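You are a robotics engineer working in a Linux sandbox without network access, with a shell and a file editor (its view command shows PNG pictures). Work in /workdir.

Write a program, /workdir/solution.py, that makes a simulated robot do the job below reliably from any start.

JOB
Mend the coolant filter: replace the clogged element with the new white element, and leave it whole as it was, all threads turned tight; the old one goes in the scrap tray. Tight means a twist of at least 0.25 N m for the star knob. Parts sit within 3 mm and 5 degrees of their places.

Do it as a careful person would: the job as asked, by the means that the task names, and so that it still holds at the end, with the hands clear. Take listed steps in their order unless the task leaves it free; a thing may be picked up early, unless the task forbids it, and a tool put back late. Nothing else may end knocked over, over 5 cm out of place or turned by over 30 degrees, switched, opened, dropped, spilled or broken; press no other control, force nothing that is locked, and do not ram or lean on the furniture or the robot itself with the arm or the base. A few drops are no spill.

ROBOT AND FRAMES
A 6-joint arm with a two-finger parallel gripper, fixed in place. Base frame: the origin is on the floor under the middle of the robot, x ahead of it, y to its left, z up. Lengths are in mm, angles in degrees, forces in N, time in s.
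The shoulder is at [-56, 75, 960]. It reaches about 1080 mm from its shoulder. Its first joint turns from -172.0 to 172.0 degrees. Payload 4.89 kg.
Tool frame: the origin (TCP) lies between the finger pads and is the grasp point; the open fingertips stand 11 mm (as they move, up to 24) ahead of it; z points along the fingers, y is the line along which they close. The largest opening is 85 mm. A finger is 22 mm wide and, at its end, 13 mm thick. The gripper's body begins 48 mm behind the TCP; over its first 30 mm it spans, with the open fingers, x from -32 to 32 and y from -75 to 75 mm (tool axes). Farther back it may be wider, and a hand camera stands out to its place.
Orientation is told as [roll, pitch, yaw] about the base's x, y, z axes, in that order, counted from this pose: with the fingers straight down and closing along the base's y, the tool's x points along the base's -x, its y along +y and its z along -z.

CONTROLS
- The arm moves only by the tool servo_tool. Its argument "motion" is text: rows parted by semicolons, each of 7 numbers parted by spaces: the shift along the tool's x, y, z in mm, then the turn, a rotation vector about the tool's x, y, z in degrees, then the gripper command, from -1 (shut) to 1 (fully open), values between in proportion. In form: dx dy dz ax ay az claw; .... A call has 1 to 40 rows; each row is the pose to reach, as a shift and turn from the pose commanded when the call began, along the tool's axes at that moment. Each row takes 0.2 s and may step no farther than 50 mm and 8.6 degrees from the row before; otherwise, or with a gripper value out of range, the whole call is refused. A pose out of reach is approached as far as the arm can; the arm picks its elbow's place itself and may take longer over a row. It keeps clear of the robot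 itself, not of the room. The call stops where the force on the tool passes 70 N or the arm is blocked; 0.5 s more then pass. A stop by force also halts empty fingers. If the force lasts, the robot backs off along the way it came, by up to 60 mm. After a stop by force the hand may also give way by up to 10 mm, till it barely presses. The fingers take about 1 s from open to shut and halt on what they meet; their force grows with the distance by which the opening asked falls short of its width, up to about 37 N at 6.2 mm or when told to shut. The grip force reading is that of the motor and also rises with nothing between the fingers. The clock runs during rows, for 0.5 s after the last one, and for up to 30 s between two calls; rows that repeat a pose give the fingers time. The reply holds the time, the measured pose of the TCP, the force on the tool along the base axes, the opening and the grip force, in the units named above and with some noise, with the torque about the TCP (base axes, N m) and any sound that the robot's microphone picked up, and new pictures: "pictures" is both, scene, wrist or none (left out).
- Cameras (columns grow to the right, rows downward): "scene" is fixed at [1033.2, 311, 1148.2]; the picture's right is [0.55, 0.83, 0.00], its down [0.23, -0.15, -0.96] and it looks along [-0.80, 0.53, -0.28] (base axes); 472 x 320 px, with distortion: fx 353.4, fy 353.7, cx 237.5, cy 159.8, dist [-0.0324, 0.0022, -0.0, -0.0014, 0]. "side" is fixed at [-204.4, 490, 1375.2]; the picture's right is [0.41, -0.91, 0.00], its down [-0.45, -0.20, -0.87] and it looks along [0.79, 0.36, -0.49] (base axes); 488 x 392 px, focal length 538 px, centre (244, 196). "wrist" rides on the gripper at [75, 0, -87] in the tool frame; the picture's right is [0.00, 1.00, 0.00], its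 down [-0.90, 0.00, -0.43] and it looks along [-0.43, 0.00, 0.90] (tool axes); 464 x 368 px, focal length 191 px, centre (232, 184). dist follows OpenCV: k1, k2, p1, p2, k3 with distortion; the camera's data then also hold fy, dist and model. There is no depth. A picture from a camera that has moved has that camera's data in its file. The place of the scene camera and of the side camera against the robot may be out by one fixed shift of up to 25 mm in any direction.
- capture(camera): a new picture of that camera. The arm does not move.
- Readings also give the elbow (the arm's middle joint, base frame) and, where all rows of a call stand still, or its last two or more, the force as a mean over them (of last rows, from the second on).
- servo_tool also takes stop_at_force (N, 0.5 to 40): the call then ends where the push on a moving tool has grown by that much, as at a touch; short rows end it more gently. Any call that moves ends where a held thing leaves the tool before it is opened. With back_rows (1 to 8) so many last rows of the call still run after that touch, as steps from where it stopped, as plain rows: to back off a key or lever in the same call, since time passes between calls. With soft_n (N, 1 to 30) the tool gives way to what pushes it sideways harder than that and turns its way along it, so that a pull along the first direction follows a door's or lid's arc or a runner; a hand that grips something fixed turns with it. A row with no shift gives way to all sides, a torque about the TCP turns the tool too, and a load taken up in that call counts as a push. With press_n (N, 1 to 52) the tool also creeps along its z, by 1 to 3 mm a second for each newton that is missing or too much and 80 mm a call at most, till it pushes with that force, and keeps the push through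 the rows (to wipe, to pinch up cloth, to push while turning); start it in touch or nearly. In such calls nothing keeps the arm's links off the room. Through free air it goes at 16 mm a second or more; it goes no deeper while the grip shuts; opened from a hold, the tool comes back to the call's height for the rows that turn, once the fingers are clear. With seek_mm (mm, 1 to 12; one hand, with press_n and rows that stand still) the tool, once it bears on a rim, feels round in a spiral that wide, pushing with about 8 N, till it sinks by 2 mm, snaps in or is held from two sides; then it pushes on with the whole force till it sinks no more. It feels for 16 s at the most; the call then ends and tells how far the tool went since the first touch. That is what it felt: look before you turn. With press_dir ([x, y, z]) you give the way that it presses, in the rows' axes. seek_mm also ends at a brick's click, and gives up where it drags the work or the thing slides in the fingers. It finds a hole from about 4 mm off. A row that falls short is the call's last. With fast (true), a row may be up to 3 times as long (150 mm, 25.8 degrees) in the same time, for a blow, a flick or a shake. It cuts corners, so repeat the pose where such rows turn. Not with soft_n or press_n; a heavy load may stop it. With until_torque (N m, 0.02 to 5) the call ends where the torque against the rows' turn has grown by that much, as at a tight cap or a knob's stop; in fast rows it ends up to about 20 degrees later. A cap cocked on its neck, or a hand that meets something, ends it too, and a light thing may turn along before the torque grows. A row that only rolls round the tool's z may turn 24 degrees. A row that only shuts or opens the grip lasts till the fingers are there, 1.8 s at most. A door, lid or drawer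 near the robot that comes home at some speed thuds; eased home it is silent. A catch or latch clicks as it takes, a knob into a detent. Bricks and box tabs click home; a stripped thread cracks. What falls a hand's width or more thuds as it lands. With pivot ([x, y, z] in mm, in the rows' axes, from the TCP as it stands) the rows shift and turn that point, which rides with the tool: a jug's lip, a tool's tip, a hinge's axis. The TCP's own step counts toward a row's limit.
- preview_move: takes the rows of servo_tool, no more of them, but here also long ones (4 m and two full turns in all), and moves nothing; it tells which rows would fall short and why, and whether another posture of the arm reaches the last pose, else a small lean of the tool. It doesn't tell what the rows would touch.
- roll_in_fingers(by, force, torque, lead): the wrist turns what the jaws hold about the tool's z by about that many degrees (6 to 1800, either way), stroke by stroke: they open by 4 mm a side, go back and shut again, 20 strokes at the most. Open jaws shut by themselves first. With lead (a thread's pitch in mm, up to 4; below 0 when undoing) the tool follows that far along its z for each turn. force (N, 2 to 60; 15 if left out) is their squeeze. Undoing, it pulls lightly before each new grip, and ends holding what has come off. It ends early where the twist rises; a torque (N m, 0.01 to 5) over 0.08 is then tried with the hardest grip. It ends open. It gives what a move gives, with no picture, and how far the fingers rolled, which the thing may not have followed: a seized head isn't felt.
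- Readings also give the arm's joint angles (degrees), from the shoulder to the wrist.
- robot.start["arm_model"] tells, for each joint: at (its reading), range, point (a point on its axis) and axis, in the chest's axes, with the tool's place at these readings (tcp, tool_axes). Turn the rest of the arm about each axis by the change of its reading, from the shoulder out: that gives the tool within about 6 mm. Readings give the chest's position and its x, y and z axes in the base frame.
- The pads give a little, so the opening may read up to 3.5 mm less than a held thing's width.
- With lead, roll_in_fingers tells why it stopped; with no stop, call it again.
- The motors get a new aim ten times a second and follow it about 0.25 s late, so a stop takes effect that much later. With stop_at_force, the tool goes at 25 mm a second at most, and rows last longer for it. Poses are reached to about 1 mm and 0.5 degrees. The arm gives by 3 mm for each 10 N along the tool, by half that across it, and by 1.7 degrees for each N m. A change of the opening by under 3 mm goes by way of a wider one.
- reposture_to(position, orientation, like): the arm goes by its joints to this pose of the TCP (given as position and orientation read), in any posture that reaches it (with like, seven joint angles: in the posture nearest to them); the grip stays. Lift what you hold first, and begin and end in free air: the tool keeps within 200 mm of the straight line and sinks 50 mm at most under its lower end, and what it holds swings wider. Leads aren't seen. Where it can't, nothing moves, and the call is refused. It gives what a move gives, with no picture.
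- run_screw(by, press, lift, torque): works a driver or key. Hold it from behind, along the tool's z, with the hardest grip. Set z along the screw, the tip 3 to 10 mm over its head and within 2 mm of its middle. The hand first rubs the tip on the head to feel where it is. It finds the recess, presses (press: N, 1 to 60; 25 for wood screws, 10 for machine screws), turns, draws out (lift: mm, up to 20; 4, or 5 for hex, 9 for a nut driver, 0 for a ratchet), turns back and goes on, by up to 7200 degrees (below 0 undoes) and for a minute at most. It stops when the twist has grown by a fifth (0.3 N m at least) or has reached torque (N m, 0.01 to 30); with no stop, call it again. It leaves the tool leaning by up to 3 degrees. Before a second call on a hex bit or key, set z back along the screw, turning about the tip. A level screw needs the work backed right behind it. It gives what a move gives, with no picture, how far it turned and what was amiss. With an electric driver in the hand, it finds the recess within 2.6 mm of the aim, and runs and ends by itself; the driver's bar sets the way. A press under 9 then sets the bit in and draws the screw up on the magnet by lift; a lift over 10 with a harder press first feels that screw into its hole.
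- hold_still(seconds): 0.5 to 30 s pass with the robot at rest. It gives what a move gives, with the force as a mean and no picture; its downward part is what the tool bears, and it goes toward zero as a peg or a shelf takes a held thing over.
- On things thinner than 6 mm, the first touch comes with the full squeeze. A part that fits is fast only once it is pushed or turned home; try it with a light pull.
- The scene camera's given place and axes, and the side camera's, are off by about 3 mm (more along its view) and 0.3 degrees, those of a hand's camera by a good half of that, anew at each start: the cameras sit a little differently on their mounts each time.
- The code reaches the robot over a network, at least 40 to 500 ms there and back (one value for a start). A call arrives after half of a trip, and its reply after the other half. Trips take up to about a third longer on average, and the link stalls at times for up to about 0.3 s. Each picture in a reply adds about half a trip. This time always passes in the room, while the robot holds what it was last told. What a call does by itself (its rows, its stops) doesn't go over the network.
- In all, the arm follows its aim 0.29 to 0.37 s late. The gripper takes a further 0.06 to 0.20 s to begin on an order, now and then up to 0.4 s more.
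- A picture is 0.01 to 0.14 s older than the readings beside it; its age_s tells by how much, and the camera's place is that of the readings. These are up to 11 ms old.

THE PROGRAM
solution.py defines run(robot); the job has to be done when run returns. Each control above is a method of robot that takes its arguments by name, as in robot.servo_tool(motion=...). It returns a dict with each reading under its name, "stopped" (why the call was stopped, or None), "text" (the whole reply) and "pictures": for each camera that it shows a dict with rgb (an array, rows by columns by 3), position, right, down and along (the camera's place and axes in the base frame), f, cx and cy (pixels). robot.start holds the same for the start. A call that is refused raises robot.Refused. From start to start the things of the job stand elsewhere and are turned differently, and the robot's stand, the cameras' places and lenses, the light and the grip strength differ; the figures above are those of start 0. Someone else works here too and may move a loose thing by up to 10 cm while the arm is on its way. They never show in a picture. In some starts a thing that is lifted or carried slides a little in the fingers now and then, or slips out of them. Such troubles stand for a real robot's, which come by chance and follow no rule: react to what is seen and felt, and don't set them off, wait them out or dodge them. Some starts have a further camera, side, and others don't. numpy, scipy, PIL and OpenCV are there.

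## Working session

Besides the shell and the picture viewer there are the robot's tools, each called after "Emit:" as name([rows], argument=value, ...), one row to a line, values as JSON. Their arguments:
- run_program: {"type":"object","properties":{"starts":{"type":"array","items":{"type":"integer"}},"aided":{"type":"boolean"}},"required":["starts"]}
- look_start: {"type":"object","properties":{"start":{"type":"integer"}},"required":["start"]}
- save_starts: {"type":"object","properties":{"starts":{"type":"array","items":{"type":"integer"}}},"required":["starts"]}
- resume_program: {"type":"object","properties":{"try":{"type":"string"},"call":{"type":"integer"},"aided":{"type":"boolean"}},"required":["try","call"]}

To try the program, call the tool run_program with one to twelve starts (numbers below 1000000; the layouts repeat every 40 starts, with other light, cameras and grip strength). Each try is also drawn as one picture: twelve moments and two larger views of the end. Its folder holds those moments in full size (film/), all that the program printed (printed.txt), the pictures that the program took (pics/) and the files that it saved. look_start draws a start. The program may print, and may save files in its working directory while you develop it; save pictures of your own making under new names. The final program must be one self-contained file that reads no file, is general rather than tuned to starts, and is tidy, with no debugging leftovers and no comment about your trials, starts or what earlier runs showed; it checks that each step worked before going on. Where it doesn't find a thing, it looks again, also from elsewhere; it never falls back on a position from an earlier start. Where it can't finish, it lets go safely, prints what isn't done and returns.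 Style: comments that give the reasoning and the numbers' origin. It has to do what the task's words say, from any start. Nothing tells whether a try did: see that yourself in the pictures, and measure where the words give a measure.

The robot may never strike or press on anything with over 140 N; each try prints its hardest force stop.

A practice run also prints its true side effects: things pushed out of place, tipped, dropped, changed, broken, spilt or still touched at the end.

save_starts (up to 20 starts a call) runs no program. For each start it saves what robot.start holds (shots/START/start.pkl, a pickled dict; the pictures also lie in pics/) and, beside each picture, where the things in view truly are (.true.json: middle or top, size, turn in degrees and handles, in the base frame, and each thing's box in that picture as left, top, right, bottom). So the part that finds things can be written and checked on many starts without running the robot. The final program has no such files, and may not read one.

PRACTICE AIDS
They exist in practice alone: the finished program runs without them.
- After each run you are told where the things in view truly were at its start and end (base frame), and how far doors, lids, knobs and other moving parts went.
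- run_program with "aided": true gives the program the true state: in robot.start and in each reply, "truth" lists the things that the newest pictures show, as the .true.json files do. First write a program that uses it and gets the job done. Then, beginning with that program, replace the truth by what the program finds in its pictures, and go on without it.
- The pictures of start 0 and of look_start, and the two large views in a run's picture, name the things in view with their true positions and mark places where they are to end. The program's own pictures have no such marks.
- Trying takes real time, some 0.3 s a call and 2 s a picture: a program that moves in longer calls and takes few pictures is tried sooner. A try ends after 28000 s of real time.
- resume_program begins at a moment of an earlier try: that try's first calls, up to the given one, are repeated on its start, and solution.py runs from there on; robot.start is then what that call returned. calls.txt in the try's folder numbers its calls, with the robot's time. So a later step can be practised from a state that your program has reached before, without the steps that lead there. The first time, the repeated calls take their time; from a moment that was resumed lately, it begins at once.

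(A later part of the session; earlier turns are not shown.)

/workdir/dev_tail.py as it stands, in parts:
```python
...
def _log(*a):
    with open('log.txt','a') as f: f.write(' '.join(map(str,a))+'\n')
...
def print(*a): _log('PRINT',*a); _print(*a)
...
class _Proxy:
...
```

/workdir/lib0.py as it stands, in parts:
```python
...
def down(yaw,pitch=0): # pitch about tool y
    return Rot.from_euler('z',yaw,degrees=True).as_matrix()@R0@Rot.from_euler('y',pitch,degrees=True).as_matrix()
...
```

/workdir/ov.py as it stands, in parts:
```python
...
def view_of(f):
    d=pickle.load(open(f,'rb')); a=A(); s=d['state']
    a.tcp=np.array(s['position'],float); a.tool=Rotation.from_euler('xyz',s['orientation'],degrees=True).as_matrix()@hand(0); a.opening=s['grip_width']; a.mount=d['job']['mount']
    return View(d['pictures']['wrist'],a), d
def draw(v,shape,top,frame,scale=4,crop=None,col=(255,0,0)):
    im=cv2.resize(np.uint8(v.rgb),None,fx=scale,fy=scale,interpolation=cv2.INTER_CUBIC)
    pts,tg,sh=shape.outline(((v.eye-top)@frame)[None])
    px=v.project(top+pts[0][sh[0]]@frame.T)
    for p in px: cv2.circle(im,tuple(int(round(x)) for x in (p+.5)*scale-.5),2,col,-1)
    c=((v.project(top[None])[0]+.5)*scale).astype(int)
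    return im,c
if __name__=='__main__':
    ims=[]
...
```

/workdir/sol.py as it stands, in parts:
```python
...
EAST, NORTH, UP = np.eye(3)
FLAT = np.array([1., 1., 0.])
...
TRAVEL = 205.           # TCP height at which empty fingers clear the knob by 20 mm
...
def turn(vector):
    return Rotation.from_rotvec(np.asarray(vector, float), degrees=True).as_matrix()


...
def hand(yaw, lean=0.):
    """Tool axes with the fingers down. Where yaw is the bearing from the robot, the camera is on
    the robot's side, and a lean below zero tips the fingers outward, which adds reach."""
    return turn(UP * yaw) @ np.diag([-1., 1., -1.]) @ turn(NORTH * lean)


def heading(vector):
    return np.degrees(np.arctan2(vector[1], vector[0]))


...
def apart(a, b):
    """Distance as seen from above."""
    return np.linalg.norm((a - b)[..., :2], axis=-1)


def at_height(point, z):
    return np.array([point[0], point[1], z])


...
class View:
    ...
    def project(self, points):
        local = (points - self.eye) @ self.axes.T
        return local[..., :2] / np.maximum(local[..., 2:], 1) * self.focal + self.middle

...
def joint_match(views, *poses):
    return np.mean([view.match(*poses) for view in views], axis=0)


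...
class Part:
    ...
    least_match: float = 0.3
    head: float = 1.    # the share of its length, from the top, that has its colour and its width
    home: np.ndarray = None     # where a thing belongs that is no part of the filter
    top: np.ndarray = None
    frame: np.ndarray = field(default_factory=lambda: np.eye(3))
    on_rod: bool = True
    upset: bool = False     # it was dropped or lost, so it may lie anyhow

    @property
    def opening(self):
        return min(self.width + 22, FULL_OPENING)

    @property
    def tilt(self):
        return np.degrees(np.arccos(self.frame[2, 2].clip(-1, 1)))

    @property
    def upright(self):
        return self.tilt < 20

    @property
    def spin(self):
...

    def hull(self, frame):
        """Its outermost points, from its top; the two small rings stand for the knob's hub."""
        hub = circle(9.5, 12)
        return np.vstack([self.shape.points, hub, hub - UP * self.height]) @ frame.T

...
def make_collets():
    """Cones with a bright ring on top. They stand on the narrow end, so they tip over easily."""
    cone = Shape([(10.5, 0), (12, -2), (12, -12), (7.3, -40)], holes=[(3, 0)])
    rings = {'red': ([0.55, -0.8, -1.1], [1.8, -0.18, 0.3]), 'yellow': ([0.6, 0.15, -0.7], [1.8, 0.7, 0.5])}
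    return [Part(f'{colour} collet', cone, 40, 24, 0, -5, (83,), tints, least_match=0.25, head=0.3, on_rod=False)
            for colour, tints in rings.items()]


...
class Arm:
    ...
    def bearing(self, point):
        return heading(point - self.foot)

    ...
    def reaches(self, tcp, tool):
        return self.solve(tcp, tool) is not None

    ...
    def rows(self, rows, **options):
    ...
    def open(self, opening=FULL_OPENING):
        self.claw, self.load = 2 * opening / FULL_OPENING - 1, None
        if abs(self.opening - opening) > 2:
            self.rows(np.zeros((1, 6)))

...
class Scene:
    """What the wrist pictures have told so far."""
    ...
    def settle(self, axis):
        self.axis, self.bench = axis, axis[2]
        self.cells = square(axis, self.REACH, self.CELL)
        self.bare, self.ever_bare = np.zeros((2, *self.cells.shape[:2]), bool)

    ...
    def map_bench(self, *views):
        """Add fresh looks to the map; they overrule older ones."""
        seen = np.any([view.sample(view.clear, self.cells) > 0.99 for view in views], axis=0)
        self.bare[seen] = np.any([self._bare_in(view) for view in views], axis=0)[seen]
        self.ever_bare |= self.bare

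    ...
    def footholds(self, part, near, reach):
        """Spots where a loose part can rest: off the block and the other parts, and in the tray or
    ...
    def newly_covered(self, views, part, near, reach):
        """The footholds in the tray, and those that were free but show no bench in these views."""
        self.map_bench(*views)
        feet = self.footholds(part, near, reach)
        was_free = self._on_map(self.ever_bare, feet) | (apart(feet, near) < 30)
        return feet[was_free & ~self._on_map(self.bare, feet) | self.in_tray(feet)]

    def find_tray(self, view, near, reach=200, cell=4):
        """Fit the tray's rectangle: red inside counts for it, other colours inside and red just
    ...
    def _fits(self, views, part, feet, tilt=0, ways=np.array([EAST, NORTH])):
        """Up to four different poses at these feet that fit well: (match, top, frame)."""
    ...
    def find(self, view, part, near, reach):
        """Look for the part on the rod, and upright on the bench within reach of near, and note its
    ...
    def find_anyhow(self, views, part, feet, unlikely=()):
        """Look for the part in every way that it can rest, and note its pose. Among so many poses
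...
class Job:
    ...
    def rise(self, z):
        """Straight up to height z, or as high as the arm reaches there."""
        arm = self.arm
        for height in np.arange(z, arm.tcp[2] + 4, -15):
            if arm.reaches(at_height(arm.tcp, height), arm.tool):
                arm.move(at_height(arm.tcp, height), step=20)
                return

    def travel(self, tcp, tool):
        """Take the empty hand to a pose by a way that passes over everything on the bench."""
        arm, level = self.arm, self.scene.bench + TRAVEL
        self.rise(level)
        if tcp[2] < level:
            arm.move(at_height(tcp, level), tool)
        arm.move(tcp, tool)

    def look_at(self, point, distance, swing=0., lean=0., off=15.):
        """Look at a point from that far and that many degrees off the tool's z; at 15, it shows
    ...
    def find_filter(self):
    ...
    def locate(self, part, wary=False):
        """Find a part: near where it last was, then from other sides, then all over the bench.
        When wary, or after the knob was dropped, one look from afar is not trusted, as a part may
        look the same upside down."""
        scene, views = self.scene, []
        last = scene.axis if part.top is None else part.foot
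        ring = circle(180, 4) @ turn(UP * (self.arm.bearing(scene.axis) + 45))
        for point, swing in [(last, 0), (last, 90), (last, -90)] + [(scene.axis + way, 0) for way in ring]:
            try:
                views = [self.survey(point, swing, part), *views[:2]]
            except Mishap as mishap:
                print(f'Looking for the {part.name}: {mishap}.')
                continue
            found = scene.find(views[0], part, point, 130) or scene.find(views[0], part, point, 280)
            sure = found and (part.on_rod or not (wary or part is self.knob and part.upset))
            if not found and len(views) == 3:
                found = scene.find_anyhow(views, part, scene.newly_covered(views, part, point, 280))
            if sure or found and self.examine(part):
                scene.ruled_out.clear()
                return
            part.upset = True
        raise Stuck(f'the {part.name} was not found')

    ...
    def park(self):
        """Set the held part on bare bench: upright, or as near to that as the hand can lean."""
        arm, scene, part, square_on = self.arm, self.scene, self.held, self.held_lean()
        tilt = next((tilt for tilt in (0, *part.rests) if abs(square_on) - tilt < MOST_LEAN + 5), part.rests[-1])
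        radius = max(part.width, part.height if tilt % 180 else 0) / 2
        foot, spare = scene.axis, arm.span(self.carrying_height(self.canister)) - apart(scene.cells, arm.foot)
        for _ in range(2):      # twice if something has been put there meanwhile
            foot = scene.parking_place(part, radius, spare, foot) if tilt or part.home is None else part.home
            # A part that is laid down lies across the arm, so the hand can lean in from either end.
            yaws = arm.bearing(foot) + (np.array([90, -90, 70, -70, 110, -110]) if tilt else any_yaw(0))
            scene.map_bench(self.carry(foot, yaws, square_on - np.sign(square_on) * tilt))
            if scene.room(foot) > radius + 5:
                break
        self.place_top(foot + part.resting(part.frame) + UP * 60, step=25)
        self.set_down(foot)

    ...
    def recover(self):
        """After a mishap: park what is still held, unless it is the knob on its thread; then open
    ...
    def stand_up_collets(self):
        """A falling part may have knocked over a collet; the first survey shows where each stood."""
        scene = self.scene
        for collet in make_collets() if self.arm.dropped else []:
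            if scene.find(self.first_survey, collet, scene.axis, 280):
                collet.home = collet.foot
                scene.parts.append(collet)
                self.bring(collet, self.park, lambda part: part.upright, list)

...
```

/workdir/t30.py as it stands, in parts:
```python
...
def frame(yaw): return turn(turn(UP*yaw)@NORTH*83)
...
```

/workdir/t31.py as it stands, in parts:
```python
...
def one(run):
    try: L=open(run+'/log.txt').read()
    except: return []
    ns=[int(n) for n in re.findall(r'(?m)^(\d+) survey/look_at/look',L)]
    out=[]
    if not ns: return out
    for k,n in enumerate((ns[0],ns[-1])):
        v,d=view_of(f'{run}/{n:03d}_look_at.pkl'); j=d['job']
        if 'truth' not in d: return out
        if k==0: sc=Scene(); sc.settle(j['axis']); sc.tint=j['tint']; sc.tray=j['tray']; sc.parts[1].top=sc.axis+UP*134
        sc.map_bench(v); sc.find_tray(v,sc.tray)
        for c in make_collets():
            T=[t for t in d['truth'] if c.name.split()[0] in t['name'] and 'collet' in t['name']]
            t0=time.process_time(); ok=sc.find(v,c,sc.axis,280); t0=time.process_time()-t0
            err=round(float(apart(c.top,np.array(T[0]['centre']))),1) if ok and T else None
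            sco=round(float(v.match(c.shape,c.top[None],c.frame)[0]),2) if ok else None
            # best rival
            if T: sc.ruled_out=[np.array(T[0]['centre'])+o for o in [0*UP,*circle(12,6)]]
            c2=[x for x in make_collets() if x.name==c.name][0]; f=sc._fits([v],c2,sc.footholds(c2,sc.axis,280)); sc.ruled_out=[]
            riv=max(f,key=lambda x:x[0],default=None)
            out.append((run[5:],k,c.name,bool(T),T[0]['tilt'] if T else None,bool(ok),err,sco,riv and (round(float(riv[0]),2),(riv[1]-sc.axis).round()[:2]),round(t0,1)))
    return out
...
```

```bash
cd /workdir && cat > exp_collet_data.py <<'EOF'


# ======== experiment: tip the collets and photograph them
def knock(job,col,rng):
    arm,scene=job.arm,job.scene
    arm.claw=-1; arm.rows(np.zeros((1,6)))
    for _ in range(80):
        way=turn(UP*rng.uniform(0,360))@EAST
        tool=next((t for t in (hand(arm.bearing(col.top),l) for l in (0,-10,-20,-30,-40)) if all(arm.reaches(at_height(col.top+way*s,scene.bench+z),t) for s in (-45,20) for z in (50,TRAVEL+10))),None)
        if tool is not None and apart(col.top-way*45,job.white.top)>85 and apart(col.top+way*20,job.white.top)>75: break
    else: return
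    start=col.top-way*45-UP*6-tool[:,2]*23
    job.travel(start,tool); d=(way*rng.uniform(45,60))@arm.tool
    arm.rows([np.r_[d,0,0,0]]*2,fast=True); job.rise(scene.bench+TRAVEL); arm.open()
def run(robot):
    job=Job(_Proxy(robot)); arm,scene=job.arm,job.scene
    rng=np.random.default_rng(int(robot.start['pictures']['wrist']['rgb'].astype(int).sum())%100000)
    job.find_filter(); job.locate(job.white)
    for col in make_collets():
        assert scene.find(job.first_survey,col,scene.axis,280)
        home=col.foot
        try: knock(job,col,rng)
        except Mishap as e: print(e); job.recover()
        robot.hold_still(seconds=3); r=robot.capture(camera='wrist')
        T=[t for t in r['truth'] if 'collet' in t['name'] and t['name'][:3]==col.name[:3]]
        print('KNOCKED',col.name,[(t['centre'],t['tilt']) for t in T])
        for swing in (0,90,-90):
            with suppress(Mishap): job.look_at(home,440,swing); _log('SURVEY',col.name[:3],job.robot.n)
        p=at_height(np.array(T[0]['centre']),scene.bench)+rng.normal(0,4,3)*FLAT if T else home; k=0
        for swing in (0,120,-120,-50,50):
            with suppress(Mishap):
                if k<3: job.look_at(p,310,swing,lean=-10); k+=1; _log('EXAMINE',col.name[:3],job.robot.n)
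EOF
cat sol.py dev_tail.py exp_collet_data.py > solution.py
```

```text
(no output)
```

Emit:
run_program(starts=[14,2,3,5,28,17], aided=true)

```text
start 14: the program ran to its end; ended at 141 s after 57 calls; force stops 0; side effects: set collet tipped; set collet tipped; set collet was pushed out of place; set collet was pushed out of place; picture: runs/035_start14/film.png
truly, at the start (base frame, mm): white element middle [264.0, 664.0, 776.0], turned -141.0 degrees; filter canister middle [380.0, 645.0, 827.0], turned 0.0 degrees; star knob middle [380.0, 645.0, 887.0], turned 0.0 degrees; filter scrap tray top [550.0, 655.0, 744.0], turned 0.0 degrees
truly, at the end (base frame, mm): white element middle [264.0, 664.0, 776.0], turned -141.0 degrees; filter canister middle [380.0, 645.0, 827.0], turned 0.0 degrees; star knob middle [380.0, 645.0, 887.0], turned 0.0 degrees; filter scrap tray top [550.0, 655.0, 744.0], turned 0.0 degrees; yellow-ringed collet middle [477.0, 832.0, 751.0], turned 36.0 degrees; scrap tray middle [550.0, 655.0, 755.0], turned 0.0 degrees; filter leaflet middle [320.0, 992.0, 873.0], turned 1.0 degrees; red-ringed collet middle [211.0, 782.0, 751.0], turned -51.0 degrees; black tube plug middle [109.0, 791.0, 747.0], turned 0.0 degrees
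KNOCKED red collet [([211.0, 782.0, 751.0], 83)]
KNOCKED yellow collet [([477.0, 832.0, 751.0], 83)]

start 2: the program ran to its end; ended at 129 s after 58 calls; force stops 0; side effects: set collet tipped; set collet was pushed out of place; picture: runs/035_start2/film.png
truly, at the start (base frame, mm): white element middle [258.0, 619.0, 776.0], turned -84.0 degrees; filter canister middle [430.0, 645.0, 827.0], turned 0.0 degrees; star knob middle [430.0, 645.0, 887.0], turned 0.0 degrees; filter scrap tray top [600.0, 655.0, 744.0], turned 0.0 degrees
truly, at the end (base frame, mm): white element middle [258.0, 619.0, 776.0], turned -84.0 degrees; filter canister middle [430.0, 645.0, 827.0], turned 0.0 degrees; star knob middle [430.0, 645.0, 887.0], turned 0.0 degrees; filter scrap tray top [600.0, 655.0, 744.0], turned 0.0 degrees; yellow-ringed collet middle [492.0, 862.0, 760.0], turned -1.0 degrees; filter leaflet middle [423.0, 987.0, 873.0], turned -1.0 degrees; scrap tray middle [600.0, 655.0, 755.0], turned 0.0 degrees; red-ringed collet middle [284.0, 774.0, 751.0], turned 37.0 degrees; black tube plug middle [159.0, 791.0, 747.0], turned 0.0 degrees
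KNOCKED red collet [([284.0, 774.0, 751.0], 83)]
KNOCKED yellow collet [([492.0, 862.0, 760.0], 0)]

start 3: the program ran to its end; ended at 133 s after 58 calls; force stops 0; side effects: set collet tipped; set collet was pushed out of place; picture: runs/035_start3/film.png
truly, at the start (base frame, mm): white element middle [629.0, -242.0, 776.0], turned -113.0 degrees; filter canister middle [695.0, -380.0, 827.0], turned -90.0 degrees; star knob middle [695.0, -380.0, 887.0], turned -90.0 degrees; filter scrap tray top [705.0, -550.0, 744.0], turned -90.0 degrees
truly, at the end (base frame, mm): white element middle [629.0, -242.0, 776.0], turned -113.0 degrees; filter canister middle [695.0, -380.0, 827.0], turned -90.0 degrees; star knob middle [695.0, -380.0, 887.0], turned -90.0 degrees; filter scrap tray top [705.0, -550.0, 744.0], turned -90.0 degrees; yellow-ringed collet middle [910.0, -435.0, 760.0], turned -105.0 degrees; filter leaflet middle [1041.0, -435.0, 873.0], turned -94.0 degrees; scrap tray middle [705.0, -550.0, 755.0], turned -90.0 degrees; red-ringed collet middle [812.0, -227.0, 751.0], turned -87.0 degrees; black tube plug middle [841.0, -109.0, 747.0], turned -90.0 degrees
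KNOCKED red collet [([812.0, -227.0, 751.0], 83)]
KNOCKED yellow collet [([910.0, -435.0, 760.0], 0)]

start 5: the program ran to its end; ended at 125 s after 57 calls; force stops 0; side effects: set collet tipped; set collet tipped; set collet was pushed out of place; set collet was pushed out of place; picture: runs/035_start5/film.png
truly, at the start (base frame, mm): white element middle [652.0, 137.0, 776.0], turned 2.0 degrees; filter canister middle [725.0, 188.0, 827.0], turned -45.0 degrees; star knob middle [725.0, 188.0, 887.0], turned -45.0 degrees; filter scrap tray top [852.0, 74.0, 744.0], turned -45.0 degrees; green air tube middle [481.0, 455.0, 743.0]; green tube plug middle [559.0, 560.0, 747.0], turned -45.0 degrees; black air tube middle [528.0, 401.0, 743.0]; green tube plug middle [585.0, 533.0, 747.0], turned -45.0 degrees; black tube plug middle [609.0, 509.0, 747.0], turned -45.0 degrees; black tube plug middle [636.0, 482.0, 747.0], turned -45.0 degrees
truly, at the end (base frame, mm): white element middle [652.0, 137.0, 776.0], turned 2.0 degrees; filter canister middle [725.0, 188.0, 827.0], turned -45.0 degrees; star knob middle [725.0, 188.0, 887.0], turned -45.0 degrees; filter scrap tray top [852.0, 74.0, 744.0], turned -45.0 degrees; yellow-ringed collet middle [918.0, 287.0, 751.0], turned 0.0 degrees; filter leaflet middle [1050.0, 404.0, 873.0], turned -48.0 degrees; scrap tray middle [852.0, 74.0, 755.0], turned -45.0 degrees; red-ringed collet middle [699.0, 390.0, 751.0], turned -69.0 degrees; black tube plug middle [636.0, 482.0, 747.0], turned -45.0 degrees; black tube plug middle [609.0, 509.0, 747.0], turned -45.0 degrees
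KNOCKED red collet [([699.0, 390.0, 751.0], 83)]
KNOCKED yellow collet [([918.0, 287.0, 751.0], 83)]

start 28: the program ran to its end; ended at 120 s after 57 calls; force stops 0; side effects: set collet tipped; set collet tipped; set collet was pushed out of place; set collet was pushed out of place; picture: runs/035_start28/film.png
truly, at the start (base frame, mm): white element middle [387.0, 736.0, 776.0], turned -108.0 degrees; filter canister middle [380.0, 595.0, 827.0], turned 0.0 degrees; star knob middle [380.0, 595.0, 887.0], turned 0.0 degrees; filter scrap tray top [550.0, 605.0, 744.0], turned 0.0 degrees; red-ringed collet middle [225.0, 735.0, 760.0], turned -2.0 degrees; black air tube middle [90.0, 607.0, 743.0]
truly, at the end (base frame, mm): white element middle [387.0, 736.0, 776.0], turned -108.0 degrees; filter canister middle [380.0, 595.0, 827.0], turned 0.0 degrees; star knob middle [380.0, 595.0, 887.0], turned 0.0 degrees; filter scrap tray top [550.0, 605.0, 744.0], turned 0.0 degrees; yellow-ringed collet middle [447.0, 800.0, 751.0], turned 47.0 degrees; filter leaflet middle [374.0, 981.0, 873.0], turned 10.0 degrees; scrap tray middle [550.0, 605.0, 755.0], turned 0.0 degrees; red-ringed collet middle [221.0, 720.0, 751.0], turned -15.0 degrees; black tube plug middle [109.0, 741.0, 747.0], turned 0.0 degrees; black tube plug middle [71.0, 741.0, 747.0], turned 0.0 degrees
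KNOCKED red collet [([221.0, 720.0, 751.0], 83)]
KNOCKED yellow collet [([447.0, 800.0, 751.0], 83)]

start 17: the program ran to its end; ended at 121 s after 57 calls; force stops 0; side effects: set collet tipped; set collet was pushed out of place; picture: runs/035_start17/film.png
truly, at the start (base frame, mm): white element middle [387.0, 802.0, 776.0], turned -142.0 degrees; filter canister middle [380.0, 645.0, 827.0], turned 0.0 degrees; star knob middle [380.0, 645.0, 887.0], turned 0.0 degrees; filter scrap tray top [550.0, 655.0, 744.0], turned 0.0 degrees
truly, at the end (base frame, mm): white element middle [387.0, 802.0, 776.0], turned -142.0 degrees; filter canister middle [380.0, 645.0, 827.0], turned 0.0 degrees; star knob middle [380.0, 645.0, 887.0], turned 0.0 degrees; filter scrap tray top [550.0, 655.0, 744.0], turned 0.0 degrees; yellow-ringed collet middle [450.0, 876.0, 760.0], turned 1.0 degrees; filter leaflet middle [438.0, 1011.0, 873.0], turned -2.0 degrees; scrap tray middle [550.0, 655.0, 755.0], turned 0.0 degrees; red-ringed collet middle [239.0, 781.0, 751.0], turned 48.0 degrees; black tube plug middle [109.0, 791.0, 747.0], turned 0.0 degrees
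KNOCKED red collet [([239.0, 781.0, 751.0], 83)]
KNOCKED yellow collet [([450.0, 876.0, 760.0], 0)]
```

```bash
cd /workdir && cp sol_v6.py solution.py
```

```text
(no output)
```

```bash
cd /workdir && cat > t32.py <<'EOF'
from ov import *
import glob,re,time
np.set_printoptions(suppress=True,precision=2,linewidth=200)
def cases():
    for run in sorted(glob.glob('runs/035_*')):
        L=open(run+'/log.txt').read(); n0=int(re.findall(r'(?m)^(\d+) survey/look_at/look',L)[0])
        ld=lambda n:view_of(glob.glob(f'{run}/{int(n):03d}_*.pkl')[0])
        for i,nm in enumerate(('red','yel')):
            v0,d=ld(n0); j=d['job']; sc=Scene(); sc.settle(j['axis']); sc.tint=j['tint']; sc.tray=j['tray']; sc.parts[1].top=sc.axis+UP*134; sc.map_bench(v0); sc.find_tray(v0,sc.tray)
            c=make_collets()[i]; sc.find(v0,c,sc.axis,280); c.home=c.foot
            S=[ld(n) for n in re.findall(rf'SURVEY {nm} (\d+)',L)]; E=[ld(n) for n in re.findall(rf'EXAMINE {nm} (\d+)',L)]
            t=[t for t in S[0][1]['truth'] if t['name'][:3]==nm and 'collet' in t['name']][0]
            yield run[9:]+nm,sc,c,[v for v,_ in S],[v for v,_ in E],t
if __name__=='__main__':
  ims=[]
  for name,sc,c,S,E,t in cases():
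    tc=np.array(t['centre']); up=[]
    for v in S:
        f=sc._fits([v],c,sc.footholds(c,c.home,130)); up.append(round(float(max([x[0] for x in f],default=0)),2))
    c.upset=True
    ok1=sc.find_anyhow(S[::-1],c,sc.newly_covered(S[::-1],c,c.home,280)) if len(S)>1 else None; r1=(bool(ok1),round(c.tilt),round(heading(c.frame[:,2])),round(float(apart(c.foot,tc)),1),round(float(joint_match(S,c.shape,c.top[None],c.frame)[0]),2))
    ok2=sc.find_anyhow(E,c,sc.footholds(c,tc+[4,-3,0],24)) if len(E)>1 else None; r2=(bool(ok2),round(c.tilt),round(heading(c.frame[:,2])),round(float(apart(c.foot,tc)),1),round(float(joint_match(E,c.shape,c.top[None],c.frame)[0]),2))
    print(name,t['tilt'],len(S),len(E),'upright fits',up,'survey',r1,'examine',r2)
    row=[]
    for v in (E+[None]*3)[:3]:
        if v is None: row.append(np.zeros((230,230,3),np.uint8)); continue
        im,_=draw(v,c.shape,c.top,c.frame,scale=5,col=(0,255,0)); p=(v.project(tc[None])[0]+.5)*5
        row.append(cv2.getRectSubPix(im,(230,230),(float(p[0]),float(p[1]))))
    ims.append(np.hstack(row))
  cv2.imwrite('v/m.png',np.vstack([np.hstack(ims[i:i+2]) for i in range(0,12,2)])[...,::-1])
EOF
python t32.py
```

```text
start14red 83 3 3 upright fits [0.29, 0.17, 0.29] survey (True, 83, -168, 0.1, 0.25) examine (True, 83, -169, 0.8, 0.26)
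start14yel 83 1 3 upright fits [0.22] survey (False, 0, 0, 17.6, -0.07) examine (True, 83, -46, 1.3, 0.28)
start17red 83 3 3 upright fits [0.15, 0.26, 0.09] survey (True, 83, -22, 2.8, 0.19) examine (True, 83, -21, 2.5, 0.23)
start17yel 0 1 3 upright fits [0.43] survey (False, 0, 0, 34.6, -0.02) examine (True, 0, -175, 0.5, 0.5)
start2red 83 3 3 upright fits [0.25, 0.29, 0.09] survey (True, 83, 40, 7.5, 0.22) examine (True, 83, -45, 0.6, 0.3)
start2yel 0 1 3 upright fits [0.47] survey (False, 0, 0, 29.5, -0.05) examine (True, 0, -23, 1.0, 0.52)
start28red 83 3 3 upright fits [0.33, 0.18, 0.17] survey (True, 83, -108, 0.9, 0.26) examine (True, 83, -103, 0.5, 0.22)
start28yel 83 1 3 upright fits [0.19] survey (False, 0, 0, 19.0, -0.02) examine (True, 83, 162, 1.4, 0.27)
start3red 83 3 3 upright fits [0.33, 0.21, 0.13] survey (True, 83, -174, 1.2, 0.23) examine (True, 83, -172, 1.0, 0.3)
start3yel 0 1 3 upright fits [0.5] survey (False, 0, 0, 33.7, 0.02) examine (True, 0, 166, 0.5, 0.53)
start5red 83 3 3 upright fits [0.36, 0.14, 0.22] survey (True, 83, -161, 2.3, 0.26) examine (True, 83, -164, 0.7, 0.25)
start5yel 83 1 3 upright fits [0.12] survey (False, 0, 0, 18.8, 0.01) examine (True, 83, 108, 1.7, 0.25)
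```

View /workdir/v/m.png

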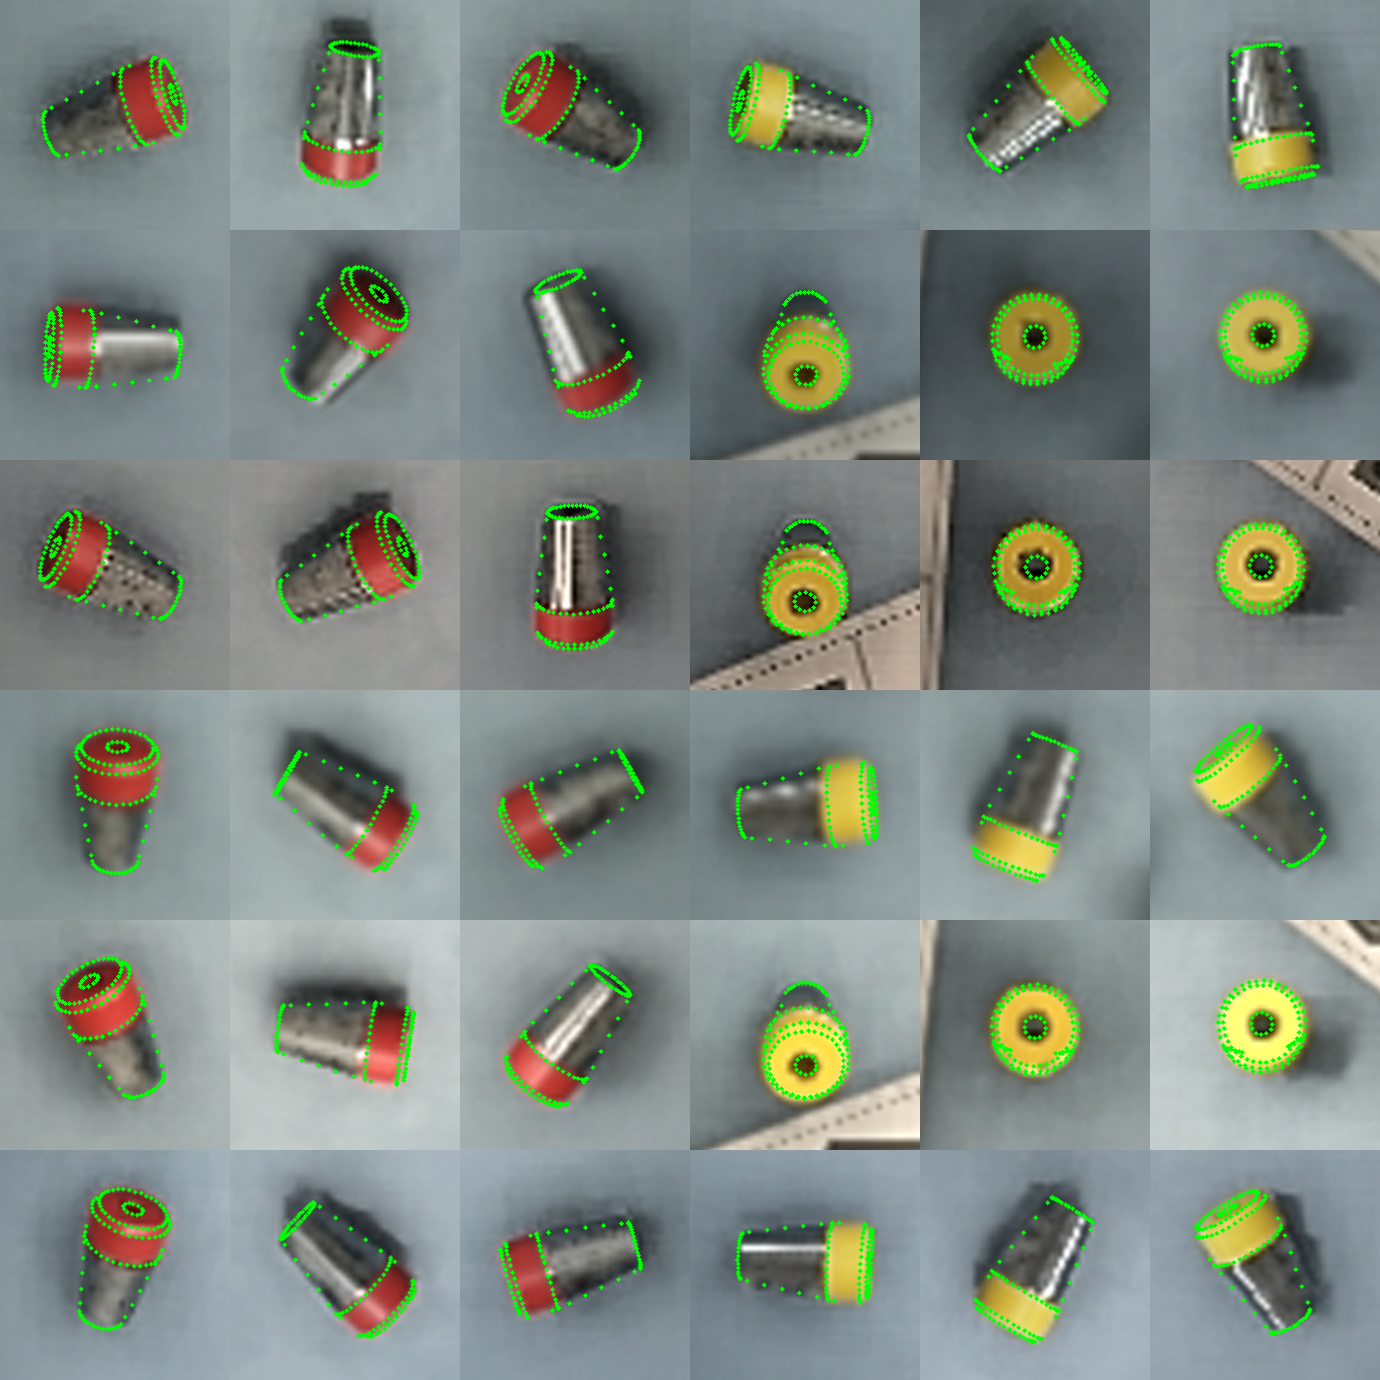

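```bash
cd /workdir && python - <<'EOF'
s=open('sol.py').read()
def rep(a,b):
    global s
    assert s.count(a)==1,(s.count(a),a)
    s=s.replace(a,b)
rep('''    def hull(self, frame):
''','''    @property
    def astray(self):
        return 0. if self.home is None else apart(self.foot, self.home)

    def hull(self, frame):
''')
rep('''        When wary, or after the knob was dropped, one look from afar is not trusted, as a part may
        look the same upside down."""''','''        One look from afar is not trusted when wary, for a dropped knob, which looks the same upside
        down, or for a collet off its spot, whose ring looks much the same lying."""''')
rep('''            sure = found and (part.on_rod or not (wary or part is self.knob and part.upset))
''','''            sure = found and (part.on_rod or not (wary or part is self.knob and part.upset or part.astray > 6))
''')
rep('''lambda part: part.upright, list)''','''lambda part: part.upright and part.astray < 30, list)''')
rep('''        """Set the held part on bare bench: upright, or as near to that as the hand can lean."""''','''        """Set the held part on bare bench or at its home: upright, or as near to that as the hand
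        can lean."""''')
open('sol.py','w').write(s)
k=open('exp_collet_data.py').read().split('def run(robot)')[0]
open('exp_collet.py','w').write(k+'''def run(robot):
    job=Job(_Proxy(robot)); arm,scene=job.arm,job.scene
    rng=np.random.default_rng(int(robot.start['pictures']['wrist']['rgb'].astype(int).sum())%100000+SEED)
    job.find_filter(); job.locate(job.white)
    for col in make_collets():
        assert scene.find(job.first_survey,col,scene.axis,280)
        if col.name[0]=='r' or rng.random()<YELLOW:
            try: knock(job,col,rng)
            except Mishap as e: print(e); job.recover()
    robot.hold_still(seconds=3); r=robot.capture(camera='wrist')
    print('KNOCKED',[(t['name'][:3],t['centre'],t['tilt']) for t in r.get('truth',[]) if 'collet' in t['name']])
    arm.dropped=True
    try: job.stand_up_collets(); print('done')
    except (Stuck,Mishap) as e: print('Stopped',e)
    job.recover()
YELLOW=0.5; SEED=0
''')
EOF
cat sol.py dev_tail.py exp_collet.py > solution.py
```

```text
(no output)
```

Emit:
run_program(starts=[14,8,2,3,5,12,22,28,18,4], aided=true)

```text
start 14: the program ran to its end; ended at 252 s after 101 calls; force stops 0; side effects: set collet tipped; set collet was pushed out of place; picture: runs/036_start14/film.png
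truly, at the start (base frame, mm): white element middle [264.0, 664.0, 776.0], turned -141.0 degrees; filter canister middle [380.0, 645.0, 827.0], turned 0.0 degrees; star knob middle [380.0, 645.0, 887.0], turned 0.0 degrees; filter scrap tray top [550.0, 655.0, 744.0], turned 0.0 degrees
truly, at the end (base frame, mm): white element middle [264.0, 664.0, 776.0], turned -141.0 degrees; filter canister middle [380.0, 645.0, 827.0], turned 0.0 degrees; star knob middle [380.0, 645.0, 887.0], turned 0.0 degrees; filter scrap tray top [550.0, 655.0, 744.0], turned 0.0 degrees; red-ringed collet middle [226.0, 785.0, 760.0], turned -132.0 degrees; black air tube middle [90.0, 657.0, 743.0]; black tube plug middle [109.0, 791.0, 747.0], turned 0.0 degrees; black tube plug middle [71.0, 791.0, 747.0], turned 0.0 degrees; green air tube middle [18.0, 662.0, 743.0]; green tube plug middle [37.0, 791.0, 747.0], turned 0.0 degrees; green tube plug middle [-1.0, 791.0, 747.0], turned 0.0 degrees; filter leaflet middle [320.0, 992.0, 873.0], turned 1.0 degrees
KNOCKED [('yel', [496.0, 827.0, 751.0], 83), ('red', [211.0, 782.0, 751.0], 83)]
Looking for the yellow collet: no pose gives that view.
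Looking for the yellow collet: no pose gives that view.
The yellow collet: the hand cannot get there; looking again.
Looking for the yellow collet: no pose gives that view.
Looking for the yellow collet: no pose gives that view.
The yellow collet: the hand cannot get there; looking again.
Looking for the yellow collet: no pose gives that view.
Looking for the yellow collet: no pose gives that view.
Stopped the yellow collet was not found

start 8: the program ran to its end; ended at 226 s after 99 calls; force stops 0; side effects: none; picture: runs/036_start8/film.png
truly, at the start (base frame, mm): white element middle [354.0, 589.0, 776.0], turned 150.0 degrees; filter canister middle [530.0, 645.0, 827.0], turned 0.0 degrees; star knob middle [530.0, 645.0, 887.0], turned 0.0 degrees; filter scrap tray top [700.0, 655.0, 744.0], turned 0.0 degrees
truly, at the end (base frame, mm): white element middle [354.0, 589.0, 776.0], turned 150.0 degrees; filter canister middle [530.0, 645.0, 827.0], turned 0.0 degrees; star knob middle [530.0, 645.0, 887.0], turned 0.0 degrees; filter scrap tray top [700.0, 655.0, 744.0], turned 0.0 degrees; yellow-ringed collet middle [615.0, 845.0, 760.0], turned -2.0 degrees; red-ringed collet middle [376.0, 787.0, 760.0], turned -67.0 degrees; scrap tray middle [700.0, 655.0, 755.0], turned 0.0 degrees; filter leaflet middle [519.0, 1021.0, 873.0], turned -2.0 degrees; black tube plug middle [259.0, 791.0, 747.0], turned 0.0 degrees; black air tube middle [240.0, 657.0, 743.0]; black tube plug middle [221.0, 791.0, 747.0], turned 0.0 degrees
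KNOCKED [('red', [353.0, 821.0, 751.0], 83), ('yel', [615.0, 845.0, 760.0], 0)]
Looking for the red collet: no pose gives that view.
Looking for the red collet: no pose gives that view.
done

start 2: the program ran to its end; ended at 625 s after 237 calls; force stops 0; side effects: set collet tipped; set collet tipped; set collet was pushed out of place; set collet was pushed out of place; picture: runs/036_start2/film.png
truly, at the start (base frame, mm): white element middle [258.0, 619.0, 776.0], turned -84.0 degrees; filter canister middle [430.0, 645.0, 827.0], turned 0.0 degrees; star knob middle [430.0, 645.0, 887.0], turned 0.0 degrees; filter scrap tray top [600.0, 655.0, 744.0], turned 0.0 degrees
truly, at the end (base frame, mm): white element middle [258.0, 619.0, 776.0], turned -84.0 degrees; filter canister middle [430.0, 645.0, 827.0], turned 0.0 degrees; star knob middle [430.0, 645.0, 887.0], turned 0.0 degrees; filter scrap tray top [603.0, 657.0, 744.0], turned -1.0 degrees; scrap tray middle [603.0, 657.0, 755.0], turned -1.0 degrees; yellow-ringed collet middle [531.0, 716.0, 751.0], turned 168.0 degrees; red-ringed collet middle [420.0, 775.0, 751.0], turned -141.0 degrees; filter leaflet middle [423.0, 988.0, 873.0], turned -1.0 degrees
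KNOCKED [('yel', [531.0, 716.0, 751.0], 83), ('red', [287.0, 772.0, 751.0], 83)]
Looking for the red collet: no pose gives that view.
Looking for the red collet: no pose gives that view.
The red collet: the open hand touched something; looking again.
Looking for the red collet: no pose gives that view.
Looking for the red collet: no pose gives that view.
The red collet: the open hand touched something; looking again.
The red collet: the open hand touched something; looking again.
Looking for the red collet: no pose gives that view.
Looking for the red collet: no pose gives that view.
The red collet: the open hand touched something; looking again.
The red collet: the open hand touched something; looking again.
Looking for the red collet: no pose gives that view.
Looking for the red collet: no pose gives that view.
The red collet: the open hand touched something; looking again.
The red collet: the open hand touched something; looking again.
Stopped 10 attempts with the red collet failed

start 3: the program ran to its end; ended at 221 s after 91 calls; force stops 0; side effects: none; picture: runs/036_start3/film.png
truly, at the start (base frame, mm): white element middle [629.0, -242.0, 776.0], turned -113.0 degrees; filter canister middle [695.0, -380.0, 827.0], turned -90.0 degrees; star knob middle [695.0, -380.0, 887.0], turned -90.0 degrees; filter scrap tray top [705.0, -550.0, 744.0], turned -90.0 degrees
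truly, at the end (base frame, mm): white element middle [629.0, -242.0, 776.0], turned -113.0 degrees; filter canister middle [695.0, -380.0, 827.0], turned -90.0 degrees; star knob middle [695.0, -380.0, 887.0], turned -90.0 degrees; filter scrap tray top [705.0, -550.0, 744.0], turned -90.0 degrees; yellow-ringed collet middle [895.0, -465.0, 760.0], turned -92.0 degrees; filter leaflet middle [1041.0, -435.0, 873.0], turned -94.0 degrees; scrap tray middle [705.0, -550.0, 755.0], turned -90.0 degrees; red-ringed collet middle [837.0, -227.0, 760.0], turned 59.0 degrees
KNOCKED [('red', [797.0, -224.0, 751.0], 83), ('yel', [895.0, -465.0, 760.0], 0)]
done

start 5: the program ran to its end; ended at 931 s after 398 calls; force stops 0; side effects: set collet tipped; set collet was pushed out of place; picture: runs/036_start5/film.png
truly, at the start (base frame, mm): white element middle [652.0, 137.0, 776.0], turned 2.0 degrees; filter canister middle [725.0, 188.0, 827.0], turned -45.0 degrees; star knob middle [725.0, 188.0, 887.0], turned -45.0 degrees; filter scrap tray top [852.0, 74.0, 744.0], turned -45.0 degrees; green air tube middle [481.0, 455.0, 743.0]; green tube plug middle [559.0, 560.0, 747.0], turned -45.0 degrees; black air tube middle [528.0, 401.0, 743.0]; green tube plug middle [585.0, 533.0, 747.0], turned -45.0 degrees; black tube plug middle [609.0, 509.0, 747.0], turned -45.0 degrees; black tube plug middle [636.0, 482.0, 747.0], turned -45.0 degrees
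truly, at the end (base frame, mm): white element middle [652.0, 137.0, 776.0], turned 2.0 degrees; filter canister middle [725.0, 188.0, 827.0], turned -45.0 degrees; star knob middle [725.0, 188.0, 887.0], turned -51.0 degrees; filter scrap tray top [852.0, 74.0, 744.0], turned -45.0 degrees; filter leaflet middle [1050.0, 404.0, 873.0], turned -48.0 degrees; yellow-ringed collet middle [1003.0, 254.0, 751.0], turned -147.0 degrees; red-ringed collet middle [716.0, 398.0, 760.0], turned 107.0 degrees; scrap tray middle [852.0, 74.0, 755.0], turned -45.0 degrees; black tube plug middle [636.0, 482.0, 747.0], turned -45.0 degrees; black tube plug middle [609.0, 509.0, 747.0], turned -45.0 degrees
KNOCKED [('yel', [954.0, 249.0, 751.0], 83), ('red', [700.0, 386.0, 751.0], 83)]
Looking for the yellow collet: no pose gives that view.
Looking for the yellow collet: no pose gives that view.
The yellow collet: it slipped out of the fingers; looking again.
The yellow collet: the hand ran into something; looking again.
Setting the yellow collet aside: it slipped out of the fingers.
Looking for the yellow collet: no pose gives that view.
Looking for the yellow collet: no pose gives that view.
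The yellow collet: it slipped out of the fingers; looking again.
Looking for the yellow collet: no pose gives that view.
Looking for the yellow collet: no pose gives that view.
The yellow collet: it slipped out of the fingers; looking again.
Looking for the yellow collet: no pose gives that view.
Looking for the yellow collet: no pose gives that view.
The yellow collet: the hand ran into something; looking again.
Setting the yellow collet aside: the hand ran into something.
Looking for the yellow collet: no pose gives that view.
Looking for the yellow collet: no pose gives that view.
The yellow collet: the hand ran into something; looking again.
Setting the yellow collet aside: the hand ran into something.
Stopped 10 attempts with the yellow collet failed

start 12: the program ran to its end; ended at 611 s after 236 calls; force stops 0; side effects: set collet tipped; set collet was pushed out of place; picture: runs/036_start12/film.png
truly, at the start (base frame, mm): white element middle [287.0, 588.0, 776.0], turned 48.0 degrees; filter canister middle [430.0, 645.0, 827.0], turned 0.0 degrees; star knob middle [430.0, 645.0, 887.0], turned 0.0 degrees; filter scrap tray top [600.0, 655.0, 744.0], turned 0.0 degrees; green air tube middle [68.0, 662.0, 743.0]; black air tube middle [140.0, 657.0, 743.0]
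truly, at the end (base frame, mm): white element middle [287.0, 588.0, 776.0], turned 48.0 degrees; filter canister middle [430.0, 645.0, 827.0], turned 0.0 degrees; star knob middle [430.0, 645.0, 887.0], turned 0.0 degrees; filter scrap tray top [601.0, 657.0, 744.0], turned 1.0 degrees; scrap tray middle [601.0, 657.0, 755.0], turned 1.0 degrees; red-ringed collet middle [416.0, 773.0, 751.0], turned -121.0 degrees; yellow-ringed collet middle [515.0, 845.0, 760.0], turned -2.0 degrees
KNOCKED [('red', [285.0, 774.0, 751.0], 83), ('yel', [515.0, 845.0, 760.0], 0)]
Looking for the red collet: no pose gives that view.
Looking for the red collet: no pose gives that view.
The red collet: the open hand touched something; looking again.
Looking for the red collet: no pose gives that view.
Looking for the red collet: no pose gives that view.
The red collet: the open hand touched something; looking again.
The red collet: the open hand touched something; looking again.
Looking for the red collet: no pose gives that view.
Looking for the red collet: no pose gives that view.
The red collet: the open hand touched something; looking again.
The red collet: the open hand touched something; looking again.
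The red collet: the open hand touched something; looking again.
The red collet: the open hand touched something; looking again.
Stopped 10 attempts with the red collet failed

start 22: the program ran to its end; ended at 670 s after 254 calls; force stops 0; side effects: set collet tipped; set collet was pushed out of place; picture: runs/036_start22/film.png
truly, at the start (base frame, mm): white element middle [192.0, 722.0, 776.0], turned 141.0 degrees; filter canister middle [380.0, 745.0, 827.0], turned 0.0 degrees; star knob middle [380.0, 745.0, 887.0], turned 0.0 degrees; filter scrap tray top [550.0, 755.0, 744.0], turned 0.0 degrees
truly, at the end (base frame, mm): white element middle [197.0, 742.0, 776.0], turned 146.0 degrees; filter canister middle [380.0, 745.0, 827.0], turned 0.0 degrees; star knob middle [380.0, 745.0, 887.0], turned 0.0 degrees; filter scrap tray top [550.0, 755.0, 744.0], turned 0.0 degrees; red-ringed collet middle [455.0, 650.0, 751.0], turned 61.0 degrees; scrap tray middle [550.0, 755.0, 755.0], turned 0.0 degrees; yellow-ringed collet middle [465.0, 945.0, 760.0], turned -2.0 degrees; black air tube middle [90.0, 757.0, 743.0]
KNOCKED [('red', [221.0, 873.0, 751.0], 83), ('yel', [465.0, 945.0, 760.0], 0)]
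The red collet: it slipped out of the fingers; looking again.
The red collet: the open hand touched something; looking again.
The red collet: the open hand touched something; looking again.
The red collet: the open hand touched something; looking again.
Stopped 10 attempts with the red collet failed

start 28: the program ran to its end; ended at 307 s after 140 calls; force stops 0; side effects: none; picture: runs/036_start28/film.png
truly, at the start (base frame, mm): white element middle [387.0, 736.0, 776.0], turned -108.0 degrees; filter canister middle [380.0, 595.0, 827.0], turned 0.0 degrees; star knob middle [380.0, 595.0, 887.0], turned 0.0 degrees; filter scrap tray top [550.0, 605.0, 744.0], turned 0.0 degrees; red-ringed collet middle [225.0, 735.0, 760.0], turned -2.0 degrees; black air tube middle [90.0, 607.0, 743.0]
truly, at the end (base frame, mm): white element middle [387.0, 736.0, 776.0], turned -108.0 degrees; filter canister middle [380.0, 595.0, 827.0], turned 0.0 degrees; star knob middle [380.0, 595.0, 887.0], turned 0.0 degrees; filter scrap tray top [550.0, 605.0, 744.0], turned 0.0 degrees; yellow-ringed collet middle [465.0, 795.0, 760.0], turned -2.0 degrees; filter leaflet middle [374.0, 981.0, 873.0], turned 10.0 degrees; scrap tray middle [550.0, 605.0, 755.0], turned 0.0 degrees; red-ringed collet middle [225.0, 735.0, 760.0], turned -178.0 degrees
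KNOCKED [('red', [221.0, 720.0, 751.0], 83), ('yel', [465.0, 795.0, 760.0], 0)]
done

start 18: the program ran to its end; ended at 259 s after 118 calls; force stops 0; side effects: none; picture: runs/036_start18/film.png
truly, at the start (base frame, mm): white element middle [480.0, 597.0, 776.0], turned -110.0 degrees; filter canister middle [530.0, 695.0, 827.0], turned 0.0 degrees; star knob middle [530.0, 695.0, 887.0], turned 0.0 degrees; filter scrap tray top [700.0, 705.0, 744.0], turned 0.0 degrees
truly, at the end (base frame, mm): white element middle [480.0, 597.0, 776.0], turned -110.0 degrees; filter canister middle [530.0, 695.0, 827.0], turned 0.0 degrees; star knob middle [530.0, 695.0, 887.0], turned 0.0 degrees; filter scrap tray top [700.0, 705.0, 744.0], turned 0.0 degrees; yellow-ringed collet middle [615.0, 895.0, 760.0], turned -2.0 degrees; red-ringed collet middle [375.0, 835.0, 760.0], turned 174.0 degrees; scrap tray middle [700.0, 705.0, 755.0], turned 0.0 degrees; filter leaflet middle [508.0, 1075.0, 873.0], turned -5.0 degrees; black tube plug middle [259.0, 841.0, 747.0], turned 0.0 degrees; black air tube middle [240.0, 707.0, 743.0]
KNOCKED [('red', [371.0, 820.0, 751.0], 83), ('yel', [615.0, 895.0, 760.0], 0)]
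done

start 4: the program ran to its end; ended at 582 s after 205 calls; force stops 0; side effects: set collet tipped; set collet was pushed out of place; picture: runs/036_start4/film.png
truly, at the start (base frame, mm): white element middle [168.0, 699.0, 776.0], turned 155.0 degrees; filter canister middle [330.0, 695.0, 827.0], turned 0.0 degrees; star knob middle [330.0, 695.0, 887.0], turned 0.0 degrees; filter scrap tray top [500.0, 705.0, 744.0], turned 0.0 degrees; green air tube middle [-32.0, 712.0, 743.0]; black air tube middle [40.0, 707.0, 743.0]; green tube plug middle [-51.0, 841.0, 747.0], turned 0.0 degrees; green tube plug middle [-13.0, 841.0, 747.0], turned 0.0 degrees; black tube plug middle [21.0, 841.0, 747.0], turned 0.0 degrees
truly, at the end (base frame, mm): white element middle [168.0, 699.0, 776.0], turned 155.0 degrees; filter canister middle [330.0, 695.0, 827.0], turned 0.0 degrees; star knob middle [330.0, 695.0, 887.0], turned 0.0 degrees; filter scrap tray top [501.0, 706.0, 744.0], turned 0.0 degrees; red-ringed collet middle [188.0, 838.0, 751.0], turned -60.0 degrees; black tube plug middle [59.0, 841.0, 747.0], turned 0.0 degrees; filter leaflet middle [264.0, 1051.0, 873.0], turned 3.0 degrees; black tube plug middle [21.0, 841.0, 747.0], turned 0.0 degrees; black air tube middle [40.0, 707.0, 743.0]; green tube plug middle [-13.0, 841.0, 747.0], turned 0.0 degrees; yellow-ringed collet middle [415.0, 895.0, 760.0], turned -2.0 degrees; green tube plug middle [-51.0, 841.0, 747.0], turned 0.0 degrees; green air tube middle [-32.0, 712.0, 743.0]; scrap tray middle [501.0, 706.0, 755.0], turned 0.0 degrees
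KNOCKED [('red', [192.0, 837.0, 751.0], 83), ('yel', [415.0, 895.0, 760.0], 0)]
Looking for the red collet: no pose gives that view.
Looking for the red collet: no pose gives that view.
The red collet: the open hand touched something; looking again.
Looking for the red collet: no pose gives that view.
Looking for the red collet: no pose gives that view.
The red collet: the open hand touched something; looking again.
The red collet: the open hand touched something; looking again.
The red collet: the open hand touched something; looking again.
The red collet: the open hand touched something; looking again.
The red collet: the open hand touched something; looking again.
The red collet: the open hand touched something; looking again.
The red collet: the open hand touched something; looking again.
The red collet: the open hand touched something; looking again.
The red collet: the open hand touched something; looking again.
Stopped 10 attempts with the red collet failed
```

```bash
cd /workdir && cp sol_v6.py solution.py
```

```text
(no output)
```

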